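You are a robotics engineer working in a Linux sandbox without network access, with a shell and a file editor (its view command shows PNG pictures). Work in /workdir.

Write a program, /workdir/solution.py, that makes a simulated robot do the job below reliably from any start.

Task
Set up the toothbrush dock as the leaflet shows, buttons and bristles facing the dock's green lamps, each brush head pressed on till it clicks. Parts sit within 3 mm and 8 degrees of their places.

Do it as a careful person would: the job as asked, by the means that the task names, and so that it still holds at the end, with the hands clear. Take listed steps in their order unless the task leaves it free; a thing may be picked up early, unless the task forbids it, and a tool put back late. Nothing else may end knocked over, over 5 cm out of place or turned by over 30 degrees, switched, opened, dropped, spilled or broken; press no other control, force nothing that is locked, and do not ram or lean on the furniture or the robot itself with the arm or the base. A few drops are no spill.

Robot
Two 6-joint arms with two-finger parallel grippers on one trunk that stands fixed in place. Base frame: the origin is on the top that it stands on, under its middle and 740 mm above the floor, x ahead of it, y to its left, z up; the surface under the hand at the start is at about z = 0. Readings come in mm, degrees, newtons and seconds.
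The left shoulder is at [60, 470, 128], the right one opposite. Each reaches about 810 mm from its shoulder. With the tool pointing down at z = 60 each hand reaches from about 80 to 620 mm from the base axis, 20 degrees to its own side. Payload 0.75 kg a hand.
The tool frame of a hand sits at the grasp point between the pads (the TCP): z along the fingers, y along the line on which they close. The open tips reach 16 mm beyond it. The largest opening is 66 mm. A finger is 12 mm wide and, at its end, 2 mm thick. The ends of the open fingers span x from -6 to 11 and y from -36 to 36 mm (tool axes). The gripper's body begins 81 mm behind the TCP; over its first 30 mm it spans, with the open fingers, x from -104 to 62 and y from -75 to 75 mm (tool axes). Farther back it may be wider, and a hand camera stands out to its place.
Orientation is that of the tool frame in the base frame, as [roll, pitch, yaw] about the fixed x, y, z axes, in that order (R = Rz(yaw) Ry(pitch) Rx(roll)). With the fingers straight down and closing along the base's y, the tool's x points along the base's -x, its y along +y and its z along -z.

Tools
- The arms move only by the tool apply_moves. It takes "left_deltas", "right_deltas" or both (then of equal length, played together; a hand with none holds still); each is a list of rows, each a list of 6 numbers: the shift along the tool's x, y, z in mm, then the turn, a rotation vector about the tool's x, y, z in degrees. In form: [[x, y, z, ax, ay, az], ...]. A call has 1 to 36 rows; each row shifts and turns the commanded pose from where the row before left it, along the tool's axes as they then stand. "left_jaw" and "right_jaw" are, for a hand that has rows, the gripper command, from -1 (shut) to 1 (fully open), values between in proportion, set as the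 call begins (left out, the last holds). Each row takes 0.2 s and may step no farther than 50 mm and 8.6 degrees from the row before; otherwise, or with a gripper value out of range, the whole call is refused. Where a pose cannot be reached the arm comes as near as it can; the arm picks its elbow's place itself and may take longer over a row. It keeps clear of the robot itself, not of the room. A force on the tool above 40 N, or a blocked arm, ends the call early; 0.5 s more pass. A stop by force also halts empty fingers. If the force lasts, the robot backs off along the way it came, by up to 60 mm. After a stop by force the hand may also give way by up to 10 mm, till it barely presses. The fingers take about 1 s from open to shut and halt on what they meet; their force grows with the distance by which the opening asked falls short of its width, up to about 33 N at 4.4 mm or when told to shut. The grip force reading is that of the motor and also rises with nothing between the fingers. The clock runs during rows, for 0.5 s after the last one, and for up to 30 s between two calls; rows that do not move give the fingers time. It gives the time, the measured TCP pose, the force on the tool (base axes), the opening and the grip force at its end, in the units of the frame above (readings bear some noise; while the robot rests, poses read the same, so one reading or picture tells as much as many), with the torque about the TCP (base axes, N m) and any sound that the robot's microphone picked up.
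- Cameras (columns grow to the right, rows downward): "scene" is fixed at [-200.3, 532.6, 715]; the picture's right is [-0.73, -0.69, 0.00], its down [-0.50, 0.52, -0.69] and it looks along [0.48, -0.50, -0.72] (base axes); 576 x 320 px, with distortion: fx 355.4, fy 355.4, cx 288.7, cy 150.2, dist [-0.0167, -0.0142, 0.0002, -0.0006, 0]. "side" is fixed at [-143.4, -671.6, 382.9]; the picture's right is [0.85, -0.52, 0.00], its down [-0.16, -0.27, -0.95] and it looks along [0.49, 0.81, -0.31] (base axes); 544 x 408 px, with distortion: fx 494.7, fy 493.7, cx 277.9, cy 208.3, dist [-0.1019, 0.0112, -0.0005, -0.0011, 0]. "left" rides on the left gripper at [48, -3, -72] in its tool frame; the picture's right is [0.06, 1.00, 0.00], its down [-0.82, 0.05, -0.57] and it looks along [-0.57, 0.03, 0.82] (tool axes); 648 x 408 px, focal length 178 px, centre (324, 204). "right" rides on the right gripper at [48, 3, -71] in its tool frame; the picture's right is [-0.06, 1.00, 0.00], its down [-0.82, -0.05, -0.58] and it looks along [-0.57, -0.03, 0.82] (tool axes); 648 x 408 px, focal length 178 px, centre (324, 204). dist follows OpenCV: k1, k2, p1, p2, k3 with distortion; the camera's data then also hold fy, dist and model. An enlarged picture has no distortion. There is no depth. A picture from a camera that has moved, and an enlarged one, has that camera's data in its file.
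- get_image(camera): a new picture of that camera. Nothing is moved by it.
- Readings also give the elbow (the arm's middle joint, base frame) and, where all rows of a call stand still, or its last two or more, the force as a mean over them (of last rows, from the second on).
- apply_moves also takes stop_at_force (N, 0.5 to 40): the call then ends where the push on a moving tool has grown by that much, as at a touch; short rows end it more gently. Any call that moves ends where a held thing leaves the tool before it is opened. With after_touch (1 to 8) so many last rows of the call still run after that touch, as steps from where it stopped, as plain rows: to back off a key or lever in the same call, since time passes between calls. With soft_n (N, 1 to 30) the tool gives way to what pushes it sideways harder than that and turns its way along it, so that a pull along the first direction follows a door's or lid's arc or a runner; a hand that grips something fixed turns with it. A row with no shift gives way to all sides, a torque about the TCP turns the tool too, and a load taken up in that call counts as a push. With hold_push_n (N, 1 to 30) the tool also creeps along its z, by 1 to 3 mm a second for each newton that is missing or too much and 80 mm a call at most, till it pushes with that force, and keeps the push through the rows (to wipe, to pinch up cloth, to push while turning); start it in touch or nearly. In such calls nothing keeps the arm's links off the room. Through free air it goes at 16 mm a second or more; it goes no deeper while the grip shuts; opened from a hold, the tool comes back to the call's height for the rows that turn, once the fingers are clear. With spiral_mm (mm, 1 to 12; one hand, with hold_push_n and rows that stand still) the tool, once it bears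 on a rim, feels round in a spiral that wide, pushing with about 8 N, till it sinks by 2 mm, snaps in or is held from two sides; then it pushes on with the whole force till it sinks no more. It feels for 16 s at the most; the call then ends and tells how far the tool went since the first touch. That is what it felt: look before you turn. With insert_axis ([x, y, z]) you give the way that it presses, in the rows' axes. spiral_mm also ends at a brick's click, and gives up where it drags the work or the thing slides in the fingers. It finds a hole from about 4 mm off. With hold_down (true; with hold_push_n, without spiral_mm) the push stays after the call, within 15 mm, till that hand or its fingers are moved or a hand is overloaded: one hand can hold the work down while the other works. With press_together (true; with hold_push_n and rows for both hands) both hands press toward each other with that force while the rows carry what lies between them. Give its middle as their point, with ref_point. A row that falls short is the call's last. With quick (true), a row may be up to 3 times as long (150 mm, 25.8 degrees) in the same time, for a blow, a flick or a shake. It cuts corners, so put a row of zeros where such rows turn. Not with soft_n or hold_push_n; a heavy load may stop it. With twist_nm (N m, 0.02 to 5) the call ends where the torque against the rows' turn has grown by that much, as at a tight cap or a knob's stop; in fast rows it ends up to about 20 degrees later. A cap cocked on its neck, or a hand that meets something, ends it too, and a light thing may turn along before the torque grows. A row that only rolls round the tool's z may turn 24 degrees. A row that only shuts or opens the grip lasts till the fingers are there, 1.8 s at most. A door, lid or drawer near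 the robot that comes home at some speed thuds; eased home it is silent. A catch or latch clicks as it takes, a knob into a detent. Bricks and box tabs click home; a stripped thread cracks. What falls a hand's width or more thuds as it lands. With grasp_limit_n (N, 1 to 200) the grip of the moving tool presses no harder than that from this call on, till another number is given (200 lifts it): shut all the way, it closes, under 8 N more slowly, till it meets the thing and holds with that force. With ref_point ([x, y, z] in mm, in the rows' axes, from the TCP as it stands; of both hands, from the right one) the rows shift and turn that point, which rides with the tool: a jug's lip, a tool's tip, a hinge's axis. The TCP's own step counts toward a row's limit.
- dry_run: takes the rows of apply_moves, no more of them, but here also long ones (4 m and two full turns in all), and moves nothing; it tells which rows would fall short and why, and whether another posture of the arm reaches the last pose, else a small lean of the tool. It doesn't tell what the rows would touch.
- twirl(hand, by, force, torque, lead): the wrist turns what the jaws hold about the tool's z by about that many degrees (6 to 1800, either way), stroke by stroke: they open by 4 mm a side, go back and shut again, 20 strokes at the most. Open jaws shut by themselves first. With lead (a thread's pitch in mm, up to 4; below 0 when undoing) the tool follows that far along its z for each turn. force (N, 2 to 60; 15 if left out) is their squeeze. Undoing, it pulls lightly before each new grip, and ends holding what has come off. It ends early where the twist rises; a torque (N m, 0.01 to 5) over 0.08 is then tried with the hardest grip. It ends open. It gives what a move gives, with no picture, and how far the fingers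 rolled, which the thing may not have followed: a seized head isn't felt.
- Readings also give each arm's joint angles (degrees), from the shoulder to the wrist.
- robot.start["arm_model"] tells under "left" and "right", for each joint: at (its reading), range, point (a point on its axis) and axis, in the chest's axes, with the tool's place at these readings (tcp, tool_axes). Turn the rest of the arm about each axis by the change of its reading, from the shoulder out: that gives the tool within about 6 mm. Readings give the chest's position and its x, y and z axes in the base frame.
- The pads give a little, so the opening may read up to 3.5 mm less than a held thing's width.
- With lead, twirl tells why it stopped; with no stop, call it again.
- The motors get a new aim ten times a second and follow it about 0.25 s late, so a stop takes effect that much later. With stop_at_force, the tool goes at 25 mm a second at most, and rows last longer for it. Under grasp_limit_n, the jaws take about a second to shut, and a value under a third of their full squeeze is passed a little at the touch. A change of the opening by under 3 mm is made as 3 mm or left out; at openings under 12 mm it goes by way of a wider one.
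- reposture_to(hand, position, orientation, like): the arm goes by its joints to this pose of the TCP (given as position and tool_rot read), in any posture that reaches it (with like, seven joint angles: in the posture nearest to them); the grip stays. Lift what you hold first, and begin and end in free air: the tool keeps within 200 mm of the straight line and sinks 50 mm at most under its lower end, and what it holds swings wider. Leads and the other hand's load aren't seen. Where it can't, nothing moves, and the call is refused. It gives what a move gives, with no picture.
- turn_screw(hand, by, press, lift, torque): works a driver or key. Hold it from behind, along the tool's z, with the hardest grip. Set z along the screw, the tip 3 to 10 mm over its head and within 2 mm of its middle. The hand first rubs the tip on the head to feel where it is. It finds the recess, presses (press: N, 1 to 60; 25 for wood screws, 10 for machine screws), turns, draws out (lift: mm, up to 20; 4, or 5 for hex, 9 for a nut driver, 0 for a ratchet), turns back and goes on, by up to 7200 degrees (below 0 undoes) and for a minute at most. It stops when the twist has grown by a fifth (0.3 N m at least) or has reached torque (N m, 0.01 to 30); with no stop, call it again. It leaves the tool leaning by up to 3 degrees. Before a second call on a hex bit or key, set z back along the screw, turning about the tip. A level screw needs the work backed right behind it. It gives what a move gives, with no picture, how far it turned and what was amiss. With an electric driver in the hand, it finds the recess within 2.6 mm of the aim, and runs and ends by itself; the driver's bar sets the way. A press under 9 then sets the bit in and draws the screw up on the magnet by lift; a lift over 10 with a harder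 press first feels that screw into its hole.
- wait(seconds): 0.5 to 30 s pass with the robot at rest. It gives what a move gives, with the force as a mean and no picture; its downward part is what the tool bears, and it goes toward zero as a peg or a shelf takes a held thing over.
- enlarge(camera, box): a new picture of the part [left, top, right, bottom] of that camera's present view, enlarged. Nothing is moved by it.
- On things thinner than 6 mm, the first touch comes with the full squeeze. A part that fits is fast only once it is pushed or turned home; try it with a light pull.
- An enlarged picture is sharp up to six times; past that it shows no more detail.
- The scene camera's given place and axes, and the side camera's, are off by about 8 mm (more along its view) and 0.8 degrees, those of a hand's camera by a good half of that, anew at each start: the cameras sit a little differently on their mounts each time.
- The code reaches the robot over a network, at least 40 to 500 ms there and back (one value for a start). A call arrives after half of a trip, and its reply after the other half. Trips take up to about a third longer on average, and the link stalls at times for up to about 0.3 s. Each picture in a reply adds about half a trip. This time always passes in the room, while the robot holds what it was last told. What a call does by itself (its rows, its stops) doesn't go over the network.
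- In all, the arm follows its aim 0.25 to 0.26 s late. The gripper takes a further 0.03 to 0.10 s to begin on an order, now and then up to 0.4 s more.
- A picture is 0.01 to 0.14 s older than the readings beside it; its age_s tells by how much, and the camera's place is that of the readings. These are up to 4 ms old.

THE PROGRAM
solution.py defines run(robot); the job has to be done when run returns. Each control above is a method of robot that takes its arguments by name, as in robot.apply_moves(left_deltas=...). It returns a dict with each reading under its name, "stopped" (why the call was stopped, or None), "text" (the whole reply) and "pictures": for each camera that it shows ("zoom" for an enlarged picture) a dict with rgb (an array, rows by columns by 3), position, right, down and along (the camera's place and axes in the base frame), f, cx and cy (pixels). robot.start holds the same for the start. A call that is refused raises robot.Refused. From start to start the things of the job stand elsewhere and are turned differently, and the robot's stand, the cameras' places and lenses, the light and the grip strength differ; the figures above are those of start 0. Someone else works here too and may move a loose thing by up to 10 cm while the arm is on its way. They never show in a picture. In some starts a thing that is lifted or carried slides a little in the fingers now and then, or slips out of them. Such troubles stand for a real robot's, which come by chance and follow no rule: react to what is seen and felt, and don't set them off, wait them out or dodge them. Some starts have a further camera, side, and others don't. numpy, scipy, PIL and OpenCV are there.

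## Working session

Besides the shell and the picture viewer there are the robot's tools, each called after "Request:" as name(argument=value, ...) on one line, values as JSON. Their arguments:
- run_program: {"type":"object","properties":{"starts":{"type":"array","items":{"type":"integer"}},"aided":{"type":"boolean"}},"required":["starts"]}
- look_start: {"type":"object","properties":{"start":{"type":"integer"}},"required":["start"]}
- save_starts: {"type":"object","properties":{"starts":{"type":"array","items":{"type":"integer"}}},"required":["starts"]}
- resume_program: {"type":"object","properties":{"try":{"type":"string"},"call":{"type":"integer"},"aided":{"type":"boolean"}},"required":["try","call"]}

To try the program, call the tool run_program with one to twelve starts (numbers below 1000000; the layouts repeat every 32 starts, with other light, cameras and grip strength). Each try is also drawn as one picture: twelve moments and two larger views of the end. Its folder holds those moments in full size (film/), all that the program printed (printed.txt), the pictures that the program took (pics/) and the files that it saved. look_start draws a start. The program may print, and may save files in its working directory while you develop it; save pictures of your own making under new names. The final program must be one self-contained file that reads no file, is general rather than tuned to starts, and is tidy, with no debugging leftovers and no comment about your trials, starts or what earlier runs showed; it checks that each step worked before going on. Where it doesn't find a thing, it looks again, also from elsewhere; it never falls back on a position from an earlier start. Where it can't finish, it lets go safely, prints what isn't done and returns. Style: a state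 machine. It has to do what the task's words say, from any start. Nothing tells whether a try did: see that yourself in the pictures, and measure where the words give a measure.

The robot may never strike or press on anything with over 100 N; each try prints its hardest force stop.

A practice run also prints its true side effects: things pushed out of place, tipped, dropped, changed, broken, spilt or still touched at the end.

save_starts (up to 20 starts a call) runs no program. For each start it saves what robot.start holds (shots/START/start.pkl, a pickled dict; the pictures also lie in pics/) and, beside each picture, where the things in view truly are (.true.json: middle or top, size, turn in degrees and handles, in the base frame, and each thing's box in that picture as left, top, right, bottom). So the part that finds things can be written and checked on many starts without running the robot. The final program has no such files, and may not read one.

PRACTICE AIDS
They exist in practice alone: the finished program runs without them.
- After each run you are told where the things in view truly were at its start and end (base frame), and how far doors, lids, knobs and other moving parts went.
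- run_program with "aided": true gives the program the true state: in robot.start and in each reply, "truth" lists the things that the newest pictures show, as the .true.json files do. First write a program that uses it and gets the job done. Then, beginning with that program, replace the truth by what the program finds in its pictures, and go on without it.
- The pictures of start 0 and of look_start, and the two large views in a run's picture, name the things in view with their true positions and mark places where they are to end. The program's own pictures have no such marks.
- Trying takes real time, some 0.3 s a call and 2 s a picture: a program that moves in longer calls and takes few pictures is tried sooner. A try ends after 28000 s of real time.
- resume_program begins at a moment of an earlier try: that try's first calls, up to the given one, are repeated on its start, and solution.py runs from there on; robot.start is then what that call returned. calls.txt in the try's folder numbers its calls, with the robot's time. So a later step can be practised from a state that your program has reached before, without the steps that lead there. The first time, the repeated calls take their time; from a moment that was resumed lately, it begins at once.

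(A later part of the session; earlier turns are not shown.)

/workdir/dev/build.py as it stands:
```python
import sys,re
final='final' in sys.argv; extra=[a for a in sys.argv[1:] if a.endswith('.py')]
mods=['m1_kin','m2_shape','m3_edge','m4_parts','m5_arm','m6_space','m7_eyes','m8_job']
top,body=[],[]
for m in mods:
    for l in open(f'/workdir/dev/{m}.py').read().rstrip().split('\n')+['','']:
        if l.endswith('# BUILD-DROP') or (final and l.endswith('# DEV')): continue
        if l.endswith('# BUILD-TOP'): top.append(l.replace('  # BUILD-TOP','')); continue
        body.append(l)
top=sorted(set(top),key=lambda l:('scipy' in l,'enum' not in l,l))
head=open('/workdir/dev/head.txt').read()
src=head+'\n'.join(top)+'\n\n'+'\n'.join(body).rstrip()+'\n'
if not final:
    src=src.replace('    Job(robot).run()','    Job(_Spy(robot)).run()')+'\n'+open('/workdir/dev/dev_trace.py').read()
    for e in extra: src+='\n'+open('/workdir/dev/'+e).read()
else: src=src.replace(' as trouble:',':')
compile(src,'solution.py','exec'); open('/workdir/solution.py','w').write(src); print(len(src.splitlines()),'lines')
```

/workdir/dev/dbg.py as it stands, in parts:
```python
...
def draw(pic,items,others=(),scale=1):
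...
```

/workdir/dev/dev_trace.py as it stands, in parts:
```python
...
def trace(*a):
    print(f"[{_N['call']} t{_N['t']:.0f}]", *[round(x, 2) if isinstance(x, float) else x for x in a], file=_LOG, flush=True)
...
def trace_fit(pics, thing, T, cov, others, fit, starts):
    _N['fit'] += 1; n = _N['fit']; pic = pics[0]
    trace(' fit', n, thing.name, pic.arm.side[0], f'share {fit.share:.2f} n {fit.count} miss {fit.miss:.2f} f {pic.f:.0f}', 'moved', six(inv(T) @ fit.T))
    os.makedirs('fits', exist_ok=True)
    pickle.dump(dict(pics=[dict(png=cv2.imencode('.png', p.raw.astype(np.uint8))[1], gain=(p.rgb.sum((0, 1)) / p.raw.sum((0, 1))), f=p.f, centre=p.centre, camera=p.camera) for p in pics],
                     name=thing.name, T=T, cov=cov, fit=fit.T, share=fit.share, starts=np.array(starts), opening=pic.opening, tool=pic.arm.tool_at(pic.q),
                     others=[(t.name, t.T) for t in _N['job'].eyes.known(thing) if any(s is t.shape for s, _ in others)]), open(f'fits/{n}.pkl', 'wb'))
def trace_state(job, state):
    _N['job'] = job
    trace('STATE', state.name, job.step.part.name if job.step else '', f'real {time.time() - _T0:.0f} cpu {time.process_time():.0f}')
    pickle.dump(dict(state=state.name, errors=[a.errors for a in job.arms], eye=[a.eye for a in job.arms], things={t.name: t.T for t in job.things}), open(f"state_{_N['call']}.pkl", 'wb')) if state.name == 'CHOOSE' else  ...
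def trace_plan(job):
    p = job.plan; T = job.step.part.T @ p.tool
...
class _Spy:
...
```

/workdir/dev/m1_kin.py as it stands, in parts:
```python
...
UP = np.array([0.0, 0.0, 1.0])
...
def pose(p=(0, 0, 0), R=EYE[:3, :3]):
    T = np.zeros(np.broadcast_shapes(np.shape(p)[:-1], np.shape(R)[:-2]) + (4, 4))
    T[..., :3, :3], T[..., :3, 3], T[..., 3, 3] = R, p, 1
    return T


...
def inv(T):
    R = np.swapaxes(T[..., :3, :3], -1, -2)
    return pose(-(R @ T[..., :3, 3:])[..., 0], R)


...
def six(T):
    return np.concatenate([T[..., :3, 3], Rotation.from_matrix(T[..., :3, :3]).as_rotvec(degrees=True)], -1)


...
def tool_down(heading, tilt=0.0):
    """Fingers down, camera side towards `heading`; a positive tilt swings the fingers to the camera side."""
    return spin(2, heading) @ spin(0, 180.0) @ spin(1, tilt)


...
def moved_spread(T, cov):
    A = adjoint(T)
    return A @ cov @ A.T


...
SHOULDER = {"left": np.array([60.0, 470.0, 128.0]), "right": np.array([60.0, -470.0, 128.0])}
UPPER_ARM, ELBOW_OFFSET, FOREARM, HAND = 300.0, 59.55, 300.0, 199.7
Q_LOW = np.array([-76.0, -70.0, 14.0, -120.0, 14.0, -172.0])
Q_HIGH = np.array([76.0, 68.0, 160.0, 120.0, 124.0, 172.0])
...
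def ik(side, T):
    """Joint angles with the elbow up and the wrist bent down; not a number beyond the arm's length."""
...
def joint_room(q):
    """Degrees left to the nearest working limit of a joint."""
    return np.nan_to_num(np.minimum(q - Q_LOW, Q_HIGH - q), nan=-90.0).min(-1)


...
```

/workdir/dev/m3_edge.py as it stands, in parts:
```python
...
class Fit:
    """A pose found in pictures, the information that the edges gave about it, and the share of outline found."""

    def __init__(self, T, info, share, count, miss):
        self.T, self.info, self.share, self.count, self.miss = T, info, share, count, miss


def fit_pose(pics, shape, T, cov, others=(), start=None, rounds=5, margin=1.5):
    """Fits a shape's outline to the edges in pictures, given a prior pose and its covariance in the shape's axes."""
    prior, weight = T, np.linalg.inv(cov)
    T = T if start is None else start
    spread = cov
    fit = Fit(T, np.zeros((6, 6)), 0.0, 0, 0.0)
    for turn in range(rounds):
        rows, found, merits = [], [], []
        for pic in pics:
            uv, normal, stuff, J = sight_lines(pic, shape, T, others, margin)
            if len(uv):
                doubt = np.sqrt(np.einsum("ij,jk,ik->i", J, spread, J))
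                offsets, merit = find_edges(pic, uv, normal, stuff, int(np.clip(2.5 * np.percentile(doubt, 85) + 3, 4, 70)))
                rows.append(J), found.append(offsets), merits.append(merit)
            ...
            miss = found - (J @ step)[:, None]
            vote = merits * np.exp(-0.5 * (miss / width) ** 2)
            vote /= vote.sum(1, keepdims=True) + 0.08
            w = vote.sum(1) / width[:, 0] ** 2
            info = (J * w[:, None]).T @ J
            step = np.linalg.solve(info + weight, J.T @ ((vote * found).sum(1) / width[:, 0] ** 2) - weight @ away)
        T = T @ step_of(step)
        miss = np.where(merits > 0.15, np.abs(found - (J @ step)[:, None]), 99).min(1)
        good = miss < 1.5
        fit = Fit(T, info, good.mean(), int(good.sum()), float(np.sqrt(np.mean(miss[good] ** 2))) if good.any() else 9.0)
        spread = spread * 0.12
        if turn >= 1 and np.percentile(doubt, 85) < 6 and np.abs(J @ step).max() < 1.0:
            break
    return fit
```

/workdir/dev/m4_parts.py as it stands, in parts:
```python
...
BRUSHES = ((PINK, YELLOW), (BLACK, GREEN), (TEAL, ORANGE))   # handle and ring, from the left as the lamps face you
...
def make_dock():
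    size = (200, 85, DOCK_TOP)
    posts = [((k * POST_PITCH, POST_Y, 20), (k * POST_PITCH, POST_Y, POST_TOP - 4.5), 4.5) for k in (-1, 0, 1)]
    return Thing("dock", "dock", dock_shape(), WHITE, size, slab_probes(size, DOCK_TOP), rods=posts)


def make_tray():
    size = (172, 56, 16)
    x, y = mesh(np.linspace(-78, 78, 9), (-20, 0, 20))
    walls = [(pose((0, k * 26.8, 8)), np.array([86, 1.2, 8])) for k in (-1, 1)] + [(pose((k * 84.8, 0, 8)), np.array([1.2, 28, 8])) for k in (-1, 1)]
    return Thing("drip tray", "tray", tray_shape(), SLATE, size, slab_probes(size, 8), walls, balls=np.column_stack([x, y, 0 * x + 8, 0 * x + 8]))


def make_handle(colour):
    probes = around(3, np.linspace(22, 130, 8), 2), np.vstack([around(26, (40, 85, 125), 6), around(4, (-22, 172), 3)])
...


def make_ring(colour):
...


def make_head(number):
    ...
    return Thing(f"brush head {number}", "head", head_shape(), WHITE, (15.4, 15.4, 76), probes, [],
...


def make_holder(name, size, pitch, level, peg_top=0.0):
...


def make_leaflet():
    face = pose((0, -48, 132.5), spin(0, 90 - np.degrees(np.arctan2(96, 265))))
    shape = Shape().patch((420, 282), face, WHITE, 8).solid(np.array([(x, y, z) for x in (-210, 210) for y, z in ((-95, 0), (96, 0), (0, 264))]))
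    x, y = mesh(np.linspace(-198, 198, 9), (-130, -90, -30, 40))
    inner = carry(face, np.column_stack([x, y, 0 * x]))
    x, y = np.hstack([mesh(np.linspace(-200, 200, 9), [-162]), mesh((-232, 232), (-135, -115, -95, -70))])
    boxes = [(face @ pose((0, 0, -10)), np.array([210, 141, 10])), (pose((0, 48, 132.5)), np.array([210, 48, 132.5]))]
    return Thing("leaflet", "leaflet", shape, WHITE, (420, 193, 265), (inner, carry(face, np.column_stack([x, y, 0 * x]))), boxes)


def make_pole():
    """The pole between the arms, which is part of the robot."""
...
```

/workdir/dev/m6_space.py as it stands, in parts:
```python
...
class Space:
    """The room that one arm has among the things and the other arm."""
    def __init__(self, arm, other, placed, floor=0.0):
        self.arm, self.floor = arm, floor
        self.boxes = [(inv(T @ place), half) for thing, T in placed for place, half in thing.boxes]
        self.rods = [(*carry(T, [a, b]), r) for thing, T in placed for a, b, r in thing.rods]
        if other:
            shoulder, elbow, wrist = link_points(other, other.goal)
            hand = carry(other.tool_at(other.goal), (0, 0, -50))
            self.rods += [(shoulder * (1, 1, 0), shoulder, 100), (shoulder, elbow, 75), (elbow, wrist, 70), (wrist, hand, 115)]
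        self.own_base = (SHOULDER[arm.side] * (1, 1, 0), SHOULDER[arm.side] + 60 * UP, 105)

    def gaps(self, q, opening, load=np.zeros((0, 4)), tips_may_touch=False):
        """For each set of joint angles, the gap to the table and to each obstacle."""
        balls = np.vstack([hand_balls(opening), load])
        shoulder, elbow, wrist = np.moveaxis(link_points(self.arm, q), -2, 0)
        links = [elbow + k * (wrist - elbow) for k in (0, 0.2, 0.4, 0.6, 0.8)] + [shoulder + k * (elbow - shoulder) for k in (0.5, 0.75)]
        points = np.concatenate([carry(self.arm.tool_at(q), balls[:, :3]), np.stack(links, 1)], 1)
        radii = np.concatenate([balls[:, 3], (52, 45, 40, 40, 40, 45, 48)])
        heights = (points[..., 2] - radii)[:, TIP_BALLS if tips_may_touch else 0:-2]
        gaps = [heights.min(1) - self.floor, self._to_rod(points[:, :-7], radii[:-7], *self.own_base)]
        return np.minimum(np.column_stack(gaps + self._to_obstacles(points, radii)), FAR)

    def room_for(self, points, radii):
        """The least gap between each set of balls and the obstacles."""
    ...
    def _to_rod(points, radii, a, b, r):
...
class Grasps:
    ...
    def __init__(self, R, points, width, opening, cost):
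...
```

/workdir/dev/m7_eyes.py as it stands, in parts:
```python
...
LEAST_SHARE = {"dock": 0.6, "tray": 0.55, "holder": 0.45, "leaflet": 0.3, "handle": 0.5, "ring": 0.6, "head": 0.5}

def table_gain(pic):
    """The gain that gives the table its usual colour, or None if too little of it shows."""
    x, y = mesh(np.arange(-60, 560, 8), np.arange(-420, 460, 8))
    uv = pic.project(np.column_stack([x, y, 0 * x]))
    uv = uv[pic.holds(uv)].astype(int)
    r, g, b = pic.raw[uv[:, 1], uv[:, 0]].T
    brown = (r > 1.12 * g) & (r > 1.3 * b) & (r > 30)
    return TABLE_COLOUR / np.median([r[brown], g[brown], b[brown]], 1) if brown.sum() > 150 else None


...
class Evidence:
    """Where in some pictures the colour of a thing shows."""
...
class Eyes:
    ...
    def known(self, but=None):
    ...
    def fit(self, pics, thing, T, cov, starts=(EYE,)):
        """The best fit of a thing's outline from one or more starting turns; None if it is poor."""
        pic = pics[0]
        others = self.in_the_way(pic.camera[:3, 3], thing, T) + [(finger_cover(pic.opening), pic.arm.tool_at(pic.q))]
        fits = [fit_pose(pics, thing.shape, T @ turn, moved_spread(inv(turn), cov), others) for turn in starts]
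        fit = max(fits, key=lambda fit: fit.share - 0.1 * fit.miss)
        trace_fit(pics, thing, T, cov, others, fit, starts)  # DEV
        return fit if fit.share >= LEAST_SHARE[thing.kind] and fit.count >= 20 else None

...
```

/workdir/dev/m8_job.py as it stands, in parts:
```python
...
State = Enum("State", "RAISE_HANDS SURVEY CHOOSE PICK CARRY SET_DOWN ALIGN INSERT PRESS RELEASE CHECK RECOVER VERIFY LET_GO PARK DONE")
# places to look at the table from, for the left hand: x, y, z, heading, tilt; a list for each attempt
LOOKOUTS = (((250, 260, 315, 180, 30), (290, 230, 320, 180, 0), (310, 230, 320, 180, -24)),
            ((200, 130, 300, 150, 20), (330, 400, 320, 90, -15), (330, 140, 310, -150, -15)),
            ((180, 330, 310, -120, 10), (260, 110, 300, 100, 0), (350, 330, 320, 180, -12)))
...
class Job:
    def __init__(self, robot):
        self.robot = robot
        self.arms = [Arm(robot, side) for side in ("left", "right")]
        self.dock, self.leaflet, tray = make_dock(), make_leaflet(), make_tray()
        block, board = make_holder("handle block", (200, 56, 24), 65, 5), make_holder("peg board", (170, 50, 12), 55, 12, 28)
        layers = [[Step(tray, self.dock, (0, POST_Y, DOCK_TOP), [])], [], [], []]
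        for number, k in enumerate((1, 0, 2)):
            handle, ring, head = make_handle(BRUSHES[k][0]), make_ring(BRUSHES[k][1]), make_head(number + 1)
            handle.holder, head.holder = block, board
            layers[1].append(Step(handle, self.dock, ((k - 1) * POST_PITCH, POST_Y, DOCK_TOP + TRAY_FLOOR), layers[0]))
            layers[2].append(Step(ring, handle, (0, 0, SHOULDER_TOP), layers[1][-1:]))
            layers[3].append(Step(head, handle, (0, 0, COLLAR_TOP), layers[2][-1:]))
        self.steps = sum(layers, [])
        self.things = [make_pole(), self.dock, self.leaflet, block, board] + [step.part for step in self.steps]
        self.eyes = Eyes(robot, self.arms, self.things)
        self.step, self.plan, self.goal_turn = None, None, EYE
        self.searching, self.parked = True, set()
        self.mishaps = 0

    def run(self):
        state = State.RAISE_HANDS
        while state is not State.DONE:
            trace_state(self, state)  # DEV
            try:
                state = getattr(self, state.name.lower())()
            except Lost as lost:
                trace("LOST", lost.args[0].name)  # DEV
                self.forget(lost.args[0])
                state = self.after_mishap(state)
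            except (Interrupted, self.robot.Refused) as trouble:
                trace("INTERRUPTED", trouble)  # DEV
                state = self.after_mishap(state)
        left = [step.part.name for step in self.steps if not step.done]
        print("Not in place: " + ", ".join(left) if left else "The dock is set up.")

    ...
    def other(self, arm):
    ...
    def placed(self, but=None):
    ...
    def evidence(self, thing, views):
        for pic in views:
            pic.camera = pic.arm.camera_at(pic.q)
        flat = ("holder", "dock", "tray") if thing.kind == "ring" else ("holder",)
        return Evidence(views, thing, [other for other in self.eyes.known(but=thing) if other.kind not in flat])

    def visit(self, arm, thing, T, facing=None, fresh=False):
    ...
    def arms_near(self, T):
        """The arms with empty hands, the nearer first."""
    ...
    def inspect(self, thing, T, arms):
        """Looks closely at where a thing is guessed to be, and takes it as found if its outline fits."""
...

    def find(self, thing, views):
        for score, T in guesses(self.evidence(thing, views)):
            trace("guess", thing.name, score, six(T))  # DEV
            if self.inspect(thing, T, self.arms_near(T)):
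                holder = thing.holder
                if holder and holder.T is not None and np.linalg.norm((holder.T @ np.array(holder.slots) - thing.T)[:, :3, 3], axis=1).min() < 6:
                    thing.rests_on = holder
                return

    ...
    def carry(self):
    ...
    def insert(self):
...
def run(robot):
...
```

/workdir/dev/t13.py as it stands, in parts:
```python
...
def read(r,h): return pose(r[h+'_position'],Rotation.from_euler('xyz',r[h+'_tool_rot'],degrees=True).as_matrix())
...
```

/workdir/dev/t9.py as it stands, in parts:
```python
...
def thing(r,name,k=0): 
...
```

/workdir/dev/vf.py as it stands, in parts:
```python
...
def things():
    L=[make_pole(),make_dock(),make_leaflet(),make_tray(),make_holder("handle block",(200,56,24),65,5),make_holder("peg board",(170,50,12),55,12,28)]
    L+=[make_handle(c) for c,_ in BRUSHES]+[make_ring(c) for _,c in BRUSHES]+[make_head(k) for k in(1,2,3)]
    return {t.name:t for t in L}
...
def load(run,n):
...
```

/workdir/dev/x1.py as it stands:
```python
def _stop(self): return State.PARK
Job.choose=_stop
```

View /tmp/a.png

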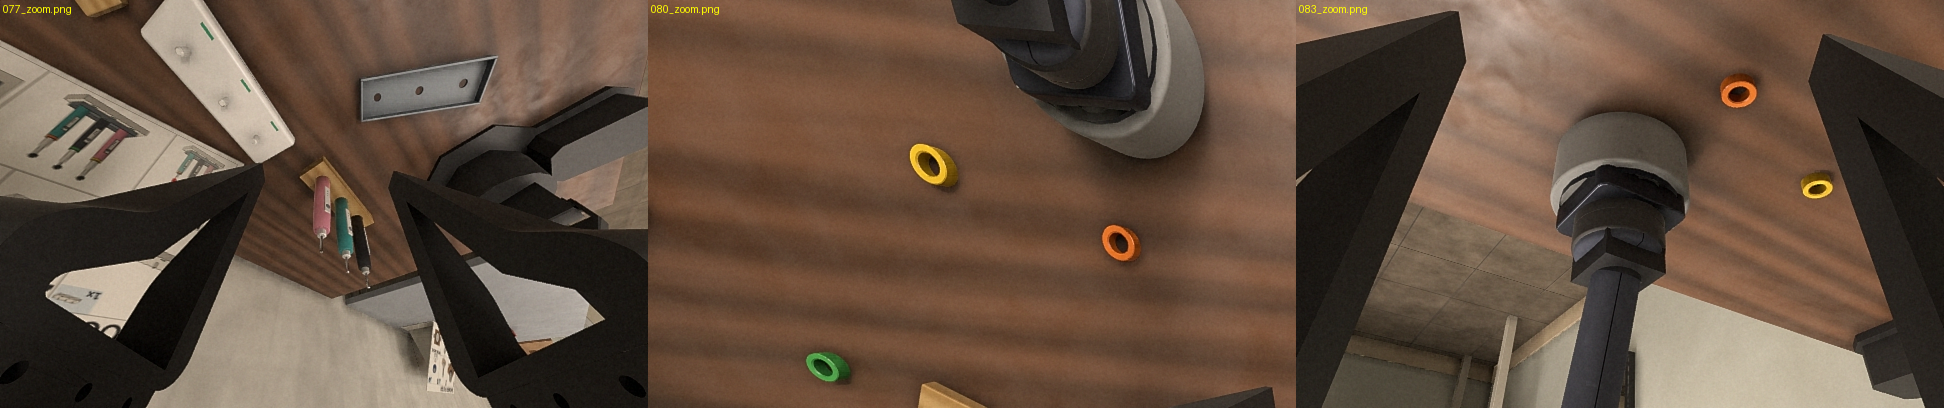

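```bash
cd /workdir/dev; python3 - <<'E'
import re
def sub(f,a,b,n=1):
    s=open(f).read(); assert s.count(a)>=1,(f,a); assert n==0 or s.count(a)==n,(f,a,s.count(a)); open(f,'w').write(s.replace(a,b))
# wrist must stay away from the turret's axis
sub('m1_kin.py','''    """Degrees left to the nearest working limit of a joint."""
    return np.nan_to_num(np.minimum(q - Q_LOW, Q_HIGH - q), nan=-90.0).min(-1)
''','''    """Degrees left to the nearest working limit of a joint, or till the wrist is too near the turret's axis."""
    lift, fore = np.radians(q[..., 1]), np.radians(q[..., 1] + q[..., 2])
    out = UPPER_ARM * np.sin(lift) + ELBOW_OFFSET * np.cos(lift) + FOREARM * np.sin(fore)
    return np.nan_to_num(np.minimum(np.minimum(q - Q_LOW, Q_HIGH - q).min(-1), (out - 100) / 8), nan=-90.0)
''')
sub('m6_space.py','''        self.own_base = (SHOULDER[arm.side] * (1, 1, 0), SHOULDER[arm.side] + 60 * UP, 105)
''','''        foot = SHOULDER[arm.side] * (1, 1, 0)
        self.own_base = ((foot, foot + 45 * UP, 112), (foot, SHOULDER[arm.side], 65))
''')
sub('m6_space.py','''gaps = [heights.min(1) - self.floor, self._to_rod(points[:, :-7], radii[:-7], *self.own_base)]''',
 '''gaps = [heights.min(1) - self.floor] + [self._to_rod(points[:, :-7], radii[:-7], *rod) for rod in self.own_base]''')
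sub('m7_eyes.py','''        fits = [fit_pose(pics, thing.shape, T @ turn, moved_spread(inv(turn), cov), others) for turn in starts]
        fit = max(fits, key=lambda fit: fit.share - 0.1 * fit.miss)
''','''        fits = [fit_pose(pics, thing.shape, T @ turn, moved_spread(inv(turn), cov), others) for turn in starts]
        fit = max(fits, key=lambda fit: (fit.share - 0.1 * fit.miss) * (fit.surprise < MOST_SURPRISE))
''')
sub('m7_eyes.py','''return fit if fit.share >= LEAST_SHARE[thing.kind] and fit.count >= 20 else None''','''return fit if fit.share >= LEAST_SHARE[thing.kind] and fit.count >= 20 and fit.surprise < MOST_SURPRISE else None''')
sub('m7_eyes.py','''

def table_gain(pic):''','''MOST_SURPRISE = 7.0                           # standard deviations by which a fit may lie off its guess


def table_gain(pic):''')
sub('m3_edge.py','''    def __init__(self, T, info, share, count, miss):
        self.T, self.info, self.share, self.count, self.miss = T, info, share, count, miss
''','''    def __init__(self, T, info, share=0.0, count=0, miss=9.0, surprise=0.0):
        self.T, self.info, self.share, self.count, self.miss, self.surprise = T, info, share, count, miss, surprise
''')
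sub('m3_edge.py','Fit(T, np.zeros((6, 6)), 0.0, 0, 0.0)','Fit(T, np.zeros((6, 6)))')
sub('m3_edge.py','''        good = miss < 1.5
        fit = Fit(T, info, good.mean(), int(good.sum()), float(np.sqrt(np.mean(miss[good] ** 2))) if good.any() else 9.0)
''','''        good, away = miss < 1.5, six(inv(prior) @ T)
        fit = Fit(T, info, good.mean(), good.sum(), np.sqrt(np.mean(miss[good] ** 2)) if good.any() else 9.0, np.sqrt(away @ weight @ away))
''')
sub('m8_job.py','''LOOKOUTS = (((250, 260, 315, 180, 30), (290, 230, 320, 180, 0), (310, 230, 320, 180, -24)),
            ((200, 130, 300, 150, 20), (330, 400, 320, 90, -15), (330, 140, 310, -150, -15)),''','''LOOKOUTS = (((290, 230, 320, 180, 0), (225, 270, 305, 180, 26), (330, 240, 320, 180, -14)),
            ((200, 160, 290, 150, 16), (330, 400, 320, 90, -15), (330, 140, 310, -150, -15)),''')
sub('m8_job.py','self.leaflet, block, board] +','self.leaflet, board, block] +')
sub('m8_job.py','''        flat = ("holder", "dock", "tray") if thing.kind == "ring" else ("holder",)
        return Evidence(views, thing, [other for other in self.eyes.known(but=thing) if other.kind not in flat])
''','''        return Evidence(views, thing, [other for other in self.eyes.known(but=thing) if other is not thing.holder])
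''')
sub('m8_job.py','''            trace("guess", thing.name, score, six(T))  # DEV
            if self.inspect(thing, T, self.arms_near(T)):''','''            trace("guess", thing.name, score, six(T))  # DEV
            if self.is_free(thing, T) and self.inspect(thing, T, self.arms_near(T)):''')
sub('m8_job.py','''    def find(self, thing, views):''','''    def is_free(self, thing, T):
        """Whether a thing can be here without cutting into another."""
        others = [(other, place) for other, place in self.placed(but=thing) if other is not thing.holder and other.holder is not thing]
        return Space(self.arms[0], None, others).room_for(carry(T, thing.inner)[None], -4.0)[0] > 5

    def find(self, thing, views):''')
sub('dev_trace.py',"""miss {fit.miss:.2f} f""","""miss {fit.miss:.2f} sur {fit.surprise:.1f} f""")
E
python3 - <<'E'
import sys; sys.path.insert(0,'/workdir/dev')
from m8_job import *
np.set_printoptions(precision=0,suppress=True)
for L in LOOKOUTS:
    for x,y,z,h,t in L:
        q=ik('left',pose((x,y,z),tool_down(h,t))); print((x,y,z,h,t),q,joint_room(q).round(1))
E
```

```text
(290, 230, 320, 180, 0) [-46.  -3.  75.   0. 107. -46.] 16.7
(225, 270, 305, 180, 26) [-38.  -6.  86. -18. 120. -45.] 4.4
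(330, 240, 320, 180, -14) [-46.  -5.  80.  10.  96. -44.] 27.4
(200, 160, 290, 150, 16) [-61.   6.  72.  -9. 116. -34.] 8.4
(330, 400, 320, 90, -15) [ -4. -15.  89. -15. 104.  82.] 20.1
(330, 140, 310, -150, -15) [-58.  16.  54.  16. 109. -82.] 15.3
(180, 330, 310, -120, 10) [ -39.  -32.  104.  -10.  106. -102.] 9.5
(260, 110, 300, 100, 0) [-61.  13.  59.   0. 108.  19.] 15.1
(350, 330, 320, 180, -12) [-29. -12.  86.   6.  95. -28.] 23.2
```

```bash
cd /workdir/dev; cat > ed.py <<'E'
def sub(f,a,b,n=1):
    f='/workdir/dev/'+f; s=open(f).read(); assert s.count(a)>=1,(f,a); assert n==0 or s.count(a)==n,(f,a,s.count(a)); open(f,'w').write(s.replace(a,b))
E
python3 - <<'E'
from ed import sub
sub('m8_job.py','[None], -4.0)[0] > 5','[None], 0.0)[0] > 1')
sub('m8_job.py','''    def run(self):
        state = State.RAISE_HANDS
''','''    def run(self, state=State.RAISE_HANDS):
''')
sub('dev_trace.py','''    pickle.dump(dict(state=state.name, errors=[a.errors for a in job.arms], eye=[a.eye for a in job.arms], things={t.name: t.T for t in job.things}), open(f"state_{_N['call']}.pkl", 'wb')) if state.name == 'CHOOSE' else None
''','''    os.makedirs('st', exist_ok=True)
    if not os.path.exists(f"st/{_N['call']}.pkl"): _Out(open(f"st/{_N['call']}.pkl", 'wb'), job).dump((job, state, _N['call'], _N['truth']))
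class _Out(pickle.Pickler):
    def __init__(s, f, job): super().__init__(f); s.job = job
    def persistent_id(s, o):
        if isinstance(o, type) and globals().get(o.__name__) is o and o.__module__ == __name__: return ('cls', o.__name__)
        if isinstance(o, _Spy): return ('robot',)
        if isinstance(o, Shape): return ('shape', [t.name for t in s.job.things if t.shape is o][0])
        if isinstance(o, np.ndarray) and o.size > 200000: return ('big',)
class _In(pickle.Unpickler):
    def __init__(s, f, robot):
        super().__init__(f); s.robot = robot
        L = [make_pole(), make_dock(), make_leaflet(), make_tray(), *make_holders()] + [make_handle(c) for c, _ in BRUSHES] + [make_ring(c) for _, c in BRUSHES] + [make_head(k) for k in (1, 2, 3)]
        s.shapes = {t.name: t.shape for t in L}
    def persistent_load(s, p):
        return globals()[p[1]] if p[0] == 'cls' else s.robot if p[0] == 'robot' else s.shapes[p[1]] if p[0] == 'shape' else None
def _resume(robot, path):
    job, state, _N['call'], _N['truth'] = _In(open(path, 'rb'), _Spy(robot)).load()
    _N['fit'] = 1000; job.run(state)
''')
sub('m8_job.py','''block, board = make_holder("handle block", (200, 56, 24), 65, 5), make_holder("peg board", (170, 50, 12), 55, 12, 28)''','block, board = make_holders()')
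sub('m4_parts.py','''def make_leaflet():''','''def make_holders():
    return make_holder("handle block", (200, 56, 24), 65, 5), make_holder("peg board", (170, 50, 12), 55, 12, 28)


def make_leaflet():''')
sub('build.py','''    for e in extra:''','''    for a in sys.argv[1:]:
        if '@' in a:
            import glob
            r,n=a.split('@'); src+=f"\\ndef run(robot): _resume(robot, '{glob.glob('/workdir/runs/'+r+'*')[0]}/st/{n}.pkl')\\n"
    for e in extra:''')
E
python3 build.py x1.py
```

```text
1929 lines
```

Request:
run_program(starts=[0], aided=true)

```text
start 0: the program ran to its end; ended at 173 s after 84 calls; force stops 0; side effects: none; picture: runs/015_start0/film.png
truly, at the start (base frame, mm): toothbrush dock middle [295.0, 64.0, 21.0], turned -103.0 degrees; drip tray middle [89.0, 240.0, 8.0], turned 147.0 degrees; pink toothbrush handle middle [293.0, 256.0, 93.0], turned -81.0 degrees; yellow name ring middle [64.0, -146.0, 5.0], turned 52.0 degrees; black toothbrush handle middle [305.0, 386.0, 93.0], turned -117.0 degrees; green name ring middle [212.0, -292.0, 5.0], turned 86.0 degrees; teal toothbrush handle middle [299.0, 321.0, 93.0], turned -87.0 degrees; orange name ring middle [105.0, -25.0, 5.0], turned -150.0 degrees; brush head middle [309.0, -103.0, 50.0], turned -120.0 degrees; brush head middle [282.0, -151.0, 50.0], turned -120.0 degrees; brush head middle [255.0, -199.0, 50.0], turned -120.0 degrees; leaflet middle [530.0, -45.0, 133.0], turned -76.0 degrees; peg board middle [284.0, -152.0, 14.0], turned -120.0 degrees; handle block middle [299.0, 321.0, 12.0], turned -95.0 degrees
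truly, at the end (base frame, mm): toothbrush dock middle [295.0, 64.0, 21.0], turned -103.0 degrees; drip tray middle [89.0, 240.0, 8.0], turned 147.0 degrees; pink toothbrush handle middle [293.0, 256.0, 93.0], turned -81.0 degrees; yellow name ring middle [64.0, -146.0, 5.0], turned 52.0 degrees; black toothbrush handle middle [305.0, 386.0, 93.0], turned -117.0 degrees; green name ring middle [212.0, -292.0, 5.0], turned 86.0 degrees; teal toothbrush handle middle [299.0, 321.0, 93.0], turned -87.0 degrees; orange name ring middle [105.0, -25.0, 5.0], turned -150.0 degrees; brush head middle [309.0, -103.0, 50.0], turned -120.0 degrees; brush head middle [282.0, -151.0, 50.0], turned -120.0 degrees; brush head middle [255.0, -199.0, 50.0], turned -120.0 degrees; handle block middle [299.0, 321.0, 12.0], turned -95.0 degrees; peg board middle [284.0, -152.0, 14.0], turned -120.0 degrees
Not in place: drip tray, black handle, pink handle, teal handle, green ring, yellow ring, orange ring, brush head 1, brush head 2, brush head 3
```

```bash
cd /workdir/runs/015_start0; grep -v "   mv" log.txt | cut -c1-190 | grep -v "fit .* dock"
```

```text
[0 t0] STATE RAISE_HANDS  real 0 cpu 0
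[10 t16] fingers left [ 2.69  1.73 -4.41 -0.11  0.12  0.28] 1.0
[10 t16] fingers left [ 2.77  1.72 -4.58 -0.03  0.12  0.46] 1.0
[17 t27] fingers right [-0.4  -0.11  7.47 -0.13  0.01  0.15] 1.0
[17 t27] fingers right [-0.58 -0.14  7.92 -0.24  0.   -0.04] 1.0
[17 t27] STATE SURVEY  real 7 cpu 1
[49 t94] guess leaflet 1.34 [528.44 -38.3    0.     0.     0.   -78.  ]
[51 t102]  fit 17 leaflet r share 0.58 n 60 miss 0.23 sur 2.0 f 178 moved [ 7.12 -2.14 -4.23 -0.93  0.01  1.96]
[51 t102] guess peg board 1.46 [ 280. -157.    0.    0.    0.   60.]
[53 t105]  fit 18 peg board r share 0.88 n 99 miss 0.17 sur 1.7 f 738 moved [ 6.31  5.52 -4.64 -0.04  0.06  0.12]
[53 t105] guess handle block 0.39 [301. 312.   0.   0.   0.  84.]
[56 t114]  fit 19 handle block l share 0.75 n 105 miss 0.12 sur 1.4 f 598 moved [ 1.99 -8.13 -0.05  0.03 -0.33  0.67]
[56 t114] guess drip tray 0.97 [ 91. 242.   0.   0.   0. 144.]
[58 t117]  fit 20 drip tray l share 0.92 n 168 miss 0.54 sur 2.4 f 724 moved [ 0.11 -3.6  -1.63  1.62  0.44  0.12]
[58 t117] guess black handle 0.26 [305.18 384.34   5.     0.     0.    84.51]
[60 t121]  fit 21 black handle l share 0.72 n 135 miss 0.32 sur 2.0 f 576 moved [  -9.42   -6.92   -1.88    0.14    0.21 -177.44]
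[62 t125]  fit 22 black handle l share 0.52 n 94 miss 0.44 sur 2.9 f 715 moved [  7.   -11.64  -0.72  -1.63   2.68 179.77]
[64 t129]  fit 23 black handle l share 0.51 n 110 miss 0.59 sur 2.7 f 742 moved [   3.95   11.03   -1.9     1.5     1.51 -173.9 ]
[64 t129]  fit 24 black handle l share 0.56 n 116 miss 0.61 sur 2.2 f 742 moved [-1.35 -0.6  -1.57 -0.04  0.34  9.16]
[64 t129] guess pink handle 0.27 [292.76 254.94   5.     0.     0.    84.51]
[66 t138]  fit 25 pink handle l share 0.88 n 207 miss 0.40 sur 3.2 f 667 moved [   4.8     1.35   -0.39    0.31   -0.07 -165.92]
[66 t138]  fit 26 pink handle l share 0.89 n 208 miss 0.40 sur 0.0 f 667 moved [-0.01  0.01  0.01  0.01  0.    0.01]
[66 t138] guess teal handle 0.68 [298.97 319.64   5.     0.     0.    84.51]
[68 t140]  fit 27 teal handle l share 0.80 n 187 miss 0.34 sur 2.5 f 665 moved [  -0.64   10.79   -0.05    0.41   -0.04 -171.88]
[68 t140]  fit 28 teal handle l share 0.79 n 184 miss 0.35 sur 0.1 f 665 moved [-0.02  0.04 -0.05  0.01  0.    0.06]
[68 t140] guess green ring 1.44 [ 210. -293.    0.    0.    0.    0.]
[71 t147]  fit 29 green ring r share 0.86 n 54 miss 0.37 sur 2.1 f 878 moved [-0.13  0.91 -1.46  1.73  0.6  -0.08]
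[71 t147] guess yellow ring 0.49 [  63. -143.    0.    0.    0.    0.]
[73 t152]  fit 30 yellow ring r share 0.31 n 20 miss 0.60 sur 2.4 f 1071 moved [ -4.51   2.14 -10.82  -0.02  -0.46   0.02]
[75 t154]  fit 31 yellow ring r share 0.97 n 61 miss 0.28 sur 2.2 f 1071 moved [-3.85  4.91 -1.83  1.51  0.54 -0.02]
[75 t154] guess orange ring 0.67 [105. -26.   0.   0.   0.   0.]
[77 t156]  fit 32 orange ring r share 0.73 n 46 miss 0.30 sur 1.8 f 1071 moved [-3.47  5.3  -2.57  0.86  0.65  0.01]
[77 t156] guess brush head 1 1.75 [ 307.42 -106.9    12.      0.      0.     59.95]
[79 t160]  fit 33 brush head 1 r share 1.00 n 80 miss 0.32 sur 3.2 f 837 moved [  -3.31   -1.45    0.22   -0.52   -0.1  -179.86]
[79 t160] guess brush head 2 1.61 [ 279.87 -154.51   12.      0.      0.     59.95]
[81 t163]  fit 34 brush head 2 r share 0.99 n 88 miss 0.26 sur 0.9 f 869 moved [ -2.62  -3.55   0.95   0.56   0.05 179.07]
[81 t163] guess brush head 3 1.33 [ 252.33 -202.12   12.      0.      0.     59.95]
[83 t165]  fit 35 brush head 3 r share 0.99 n 81 miss 0.31 sur 1.0 f 911 moved [ -2.95  -4.13   1.16   0.54   0.01 178.78]
[83 t165]   survey dock [293.4  61.4   0. ] -103.3 0.0 off [-1.6 -2.6] -0.3
[83 t165]   survey leaflet [527.8 -45.7  -4.2] -76.0 0.9 off [-0.1 -0.2] -0.0
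[83 t165]   survey peg board [ 279.9 -154.5    0. ] 60.0 0.0 off [-4.1 -2.5] 180.0
[83 t165]   survey handle block [299.  319.6   0. ] 84.5 0.0 off [-0.  -1.4] 179.5
[83 t165]   survey drip tray [ 88.  239.8   0. ] 146.3 0.0 off [-1.  -0.2] -0.7
[83 t165]   survey black handle [303.8 378.8   1.6] -112.2 1.6 off [ 0.  -9.2] 4.8
[83 t165]   survey pink handle [292.7 253.5   4.6] -81.4 0.2 off [-0.4 -2.8] -0.4
[83 t165]   survey teal handle [299.4 318.5   4.9] -87.3 0.3 off [ 0.3 -3. ] -0.3
[83 t165]   survey green ring [ 208.8 -292.9   -1.5] -0.1 1.8 off [-3.2 -1.1] -86.1
[83 t165]   survey yellow ring [  60.5 -145.    -1.8] -0.0 1.6 off [-3.4  0.8] -52.0
[83 t165]   survey orange ring [101.5 -24.9  -2.6] 0.0 1.1 off [-3.4  0. ] 150.0
[83 t165]   survey brush head 1 [ 308.9 -107.1   12.2] -119.9 0.3 off [-0.  -3.9] 0.1
[83 t165]   survey brush head 2 [ 280.2 -153.7   12.9] -121.0 0.4 off [-1.7 -2.5] -1.0
[83 t165]   survey brush head 3 [ 252.3 -200.9   13.2] -121.3 0.3 off [-2.6 -1.8] -1.3
[83 t165]   errors [ 0.02 -0.71 -1.46  0.01  0.3  -0.02 -0.48  0.28 -0.26  0.69 -0.11 -0.26  0.   -0.02  0.02 -0.01 -0.    0.   -1.8   1.08  3.85  0.08 -0.14 -0.1 ]
[83 t165]   errors [ 0.17  1.31  1.39 -0.3  -0.3   0.    0.07  0.22 -0.09 -1.68  1.93 -0.13  0.    0.   -0.04  0.06 -0.01  0.   -0.41  2.75 -4.3   0.05  0.1   0.07]
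[83 t165]   resid l 0 [-67. -16. 108.  16.  65. -56.] [-0.07 -0.19  0.33 -0.03  0.15 -0.03]
[83 t165]   resid l 0 [-42.  21.  50. -13. 117. 148.] [-0.1   0.02 -0.   -0.29 -0.23  0.09]
[83 t165]   resid l 0 [-41. -28. 113.  -2.  74. 151.] [ 0.08 -0.39  0.47 -0.36  0.05 -0.02]
[83 t165]   resid l 0 [-68.  31.  30.   9. 115. -39.] [-0.08 -0.1  -0.27  0.02  0.2   0.06]
[83 t165]   resid r 0 [  62.   19.   59.    4.   97. -108.] [ 0.35 -0.06  0.92  0.2  -0.64  0.07]
[83 t165]   resid r 0 [ 30.  15.  53.  33. 102. 101.] [ 0.13  0.16  0.64 -0.01 -0.32  0.12]
[83 t165]   resid r 0 [ 68.  -9.  86. -11.  99.  68.] [ 0.28  0.36  0.35 -0.02 -0.18 -0.05]
[83 t165]   resid r 0 [ 52.  16.  46.   2. 114.  42.] [ 0.62  0.01  1.63  0.24 -0.37  0.08]
[83 t165]   resid r 1 [  49.   17.   60.   14.  104. -114.] [ 0.2   0.   -1.84 -0.32  0.52  0.09]
[83 t165]   resid l 2 [-20. -26. 109.   5.  91. -21.] [ 0.03  0.11  0.6   0.29 -0.43  0.06]
[83 t165]   resid l 3 [ -51.  -29.  111.   -5.   94. -110.] [-0.11  0.17 -0.17  1.58  0.16  0.03]
[83 t165] STATE CHOOSE  real 56 cpu 13
[83 t165] STATE PARK  real 56 cpu 13
```

```bash
cd /workdir/dev; sed -i 's/make_holder("handle block",(200,56,24),65,5),make_holder("peg board",(170,50,12),55,12,28)/*make_holders()/' vf.py; python3 vf.py 015 20 21 22 24 30 32
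```

```text
(no output)
```

View /tmp/a.png

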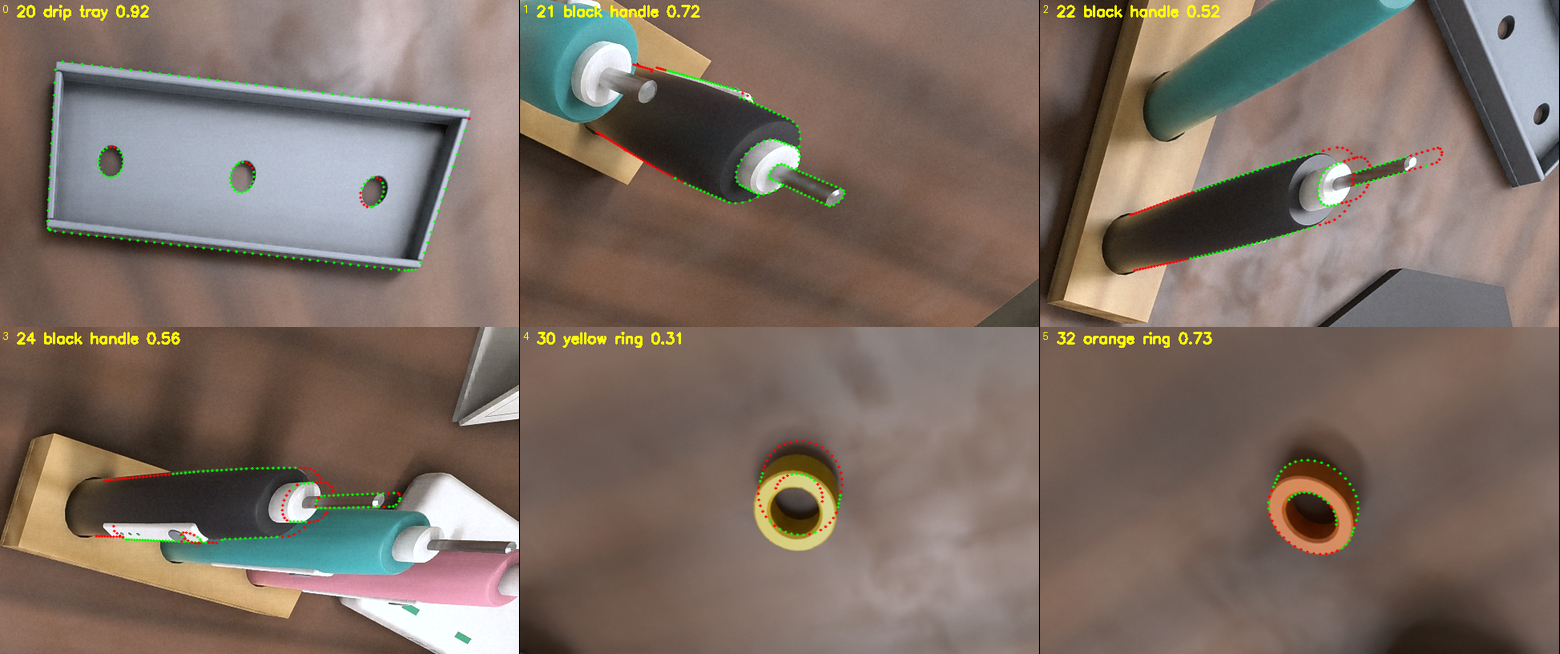

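```bash
cd /workdir/dev; python3 - <<'E'
from vf import *
d=load('015',20); p=d['pics'][0]
a=draw(p,[(d['thing'].shape,d['fit'])],d['occ'],scale=2.4)
cv2.imwrite('/tmp/a.png',a[120:880,:,::-1])
E
```

```text
(no output)
```

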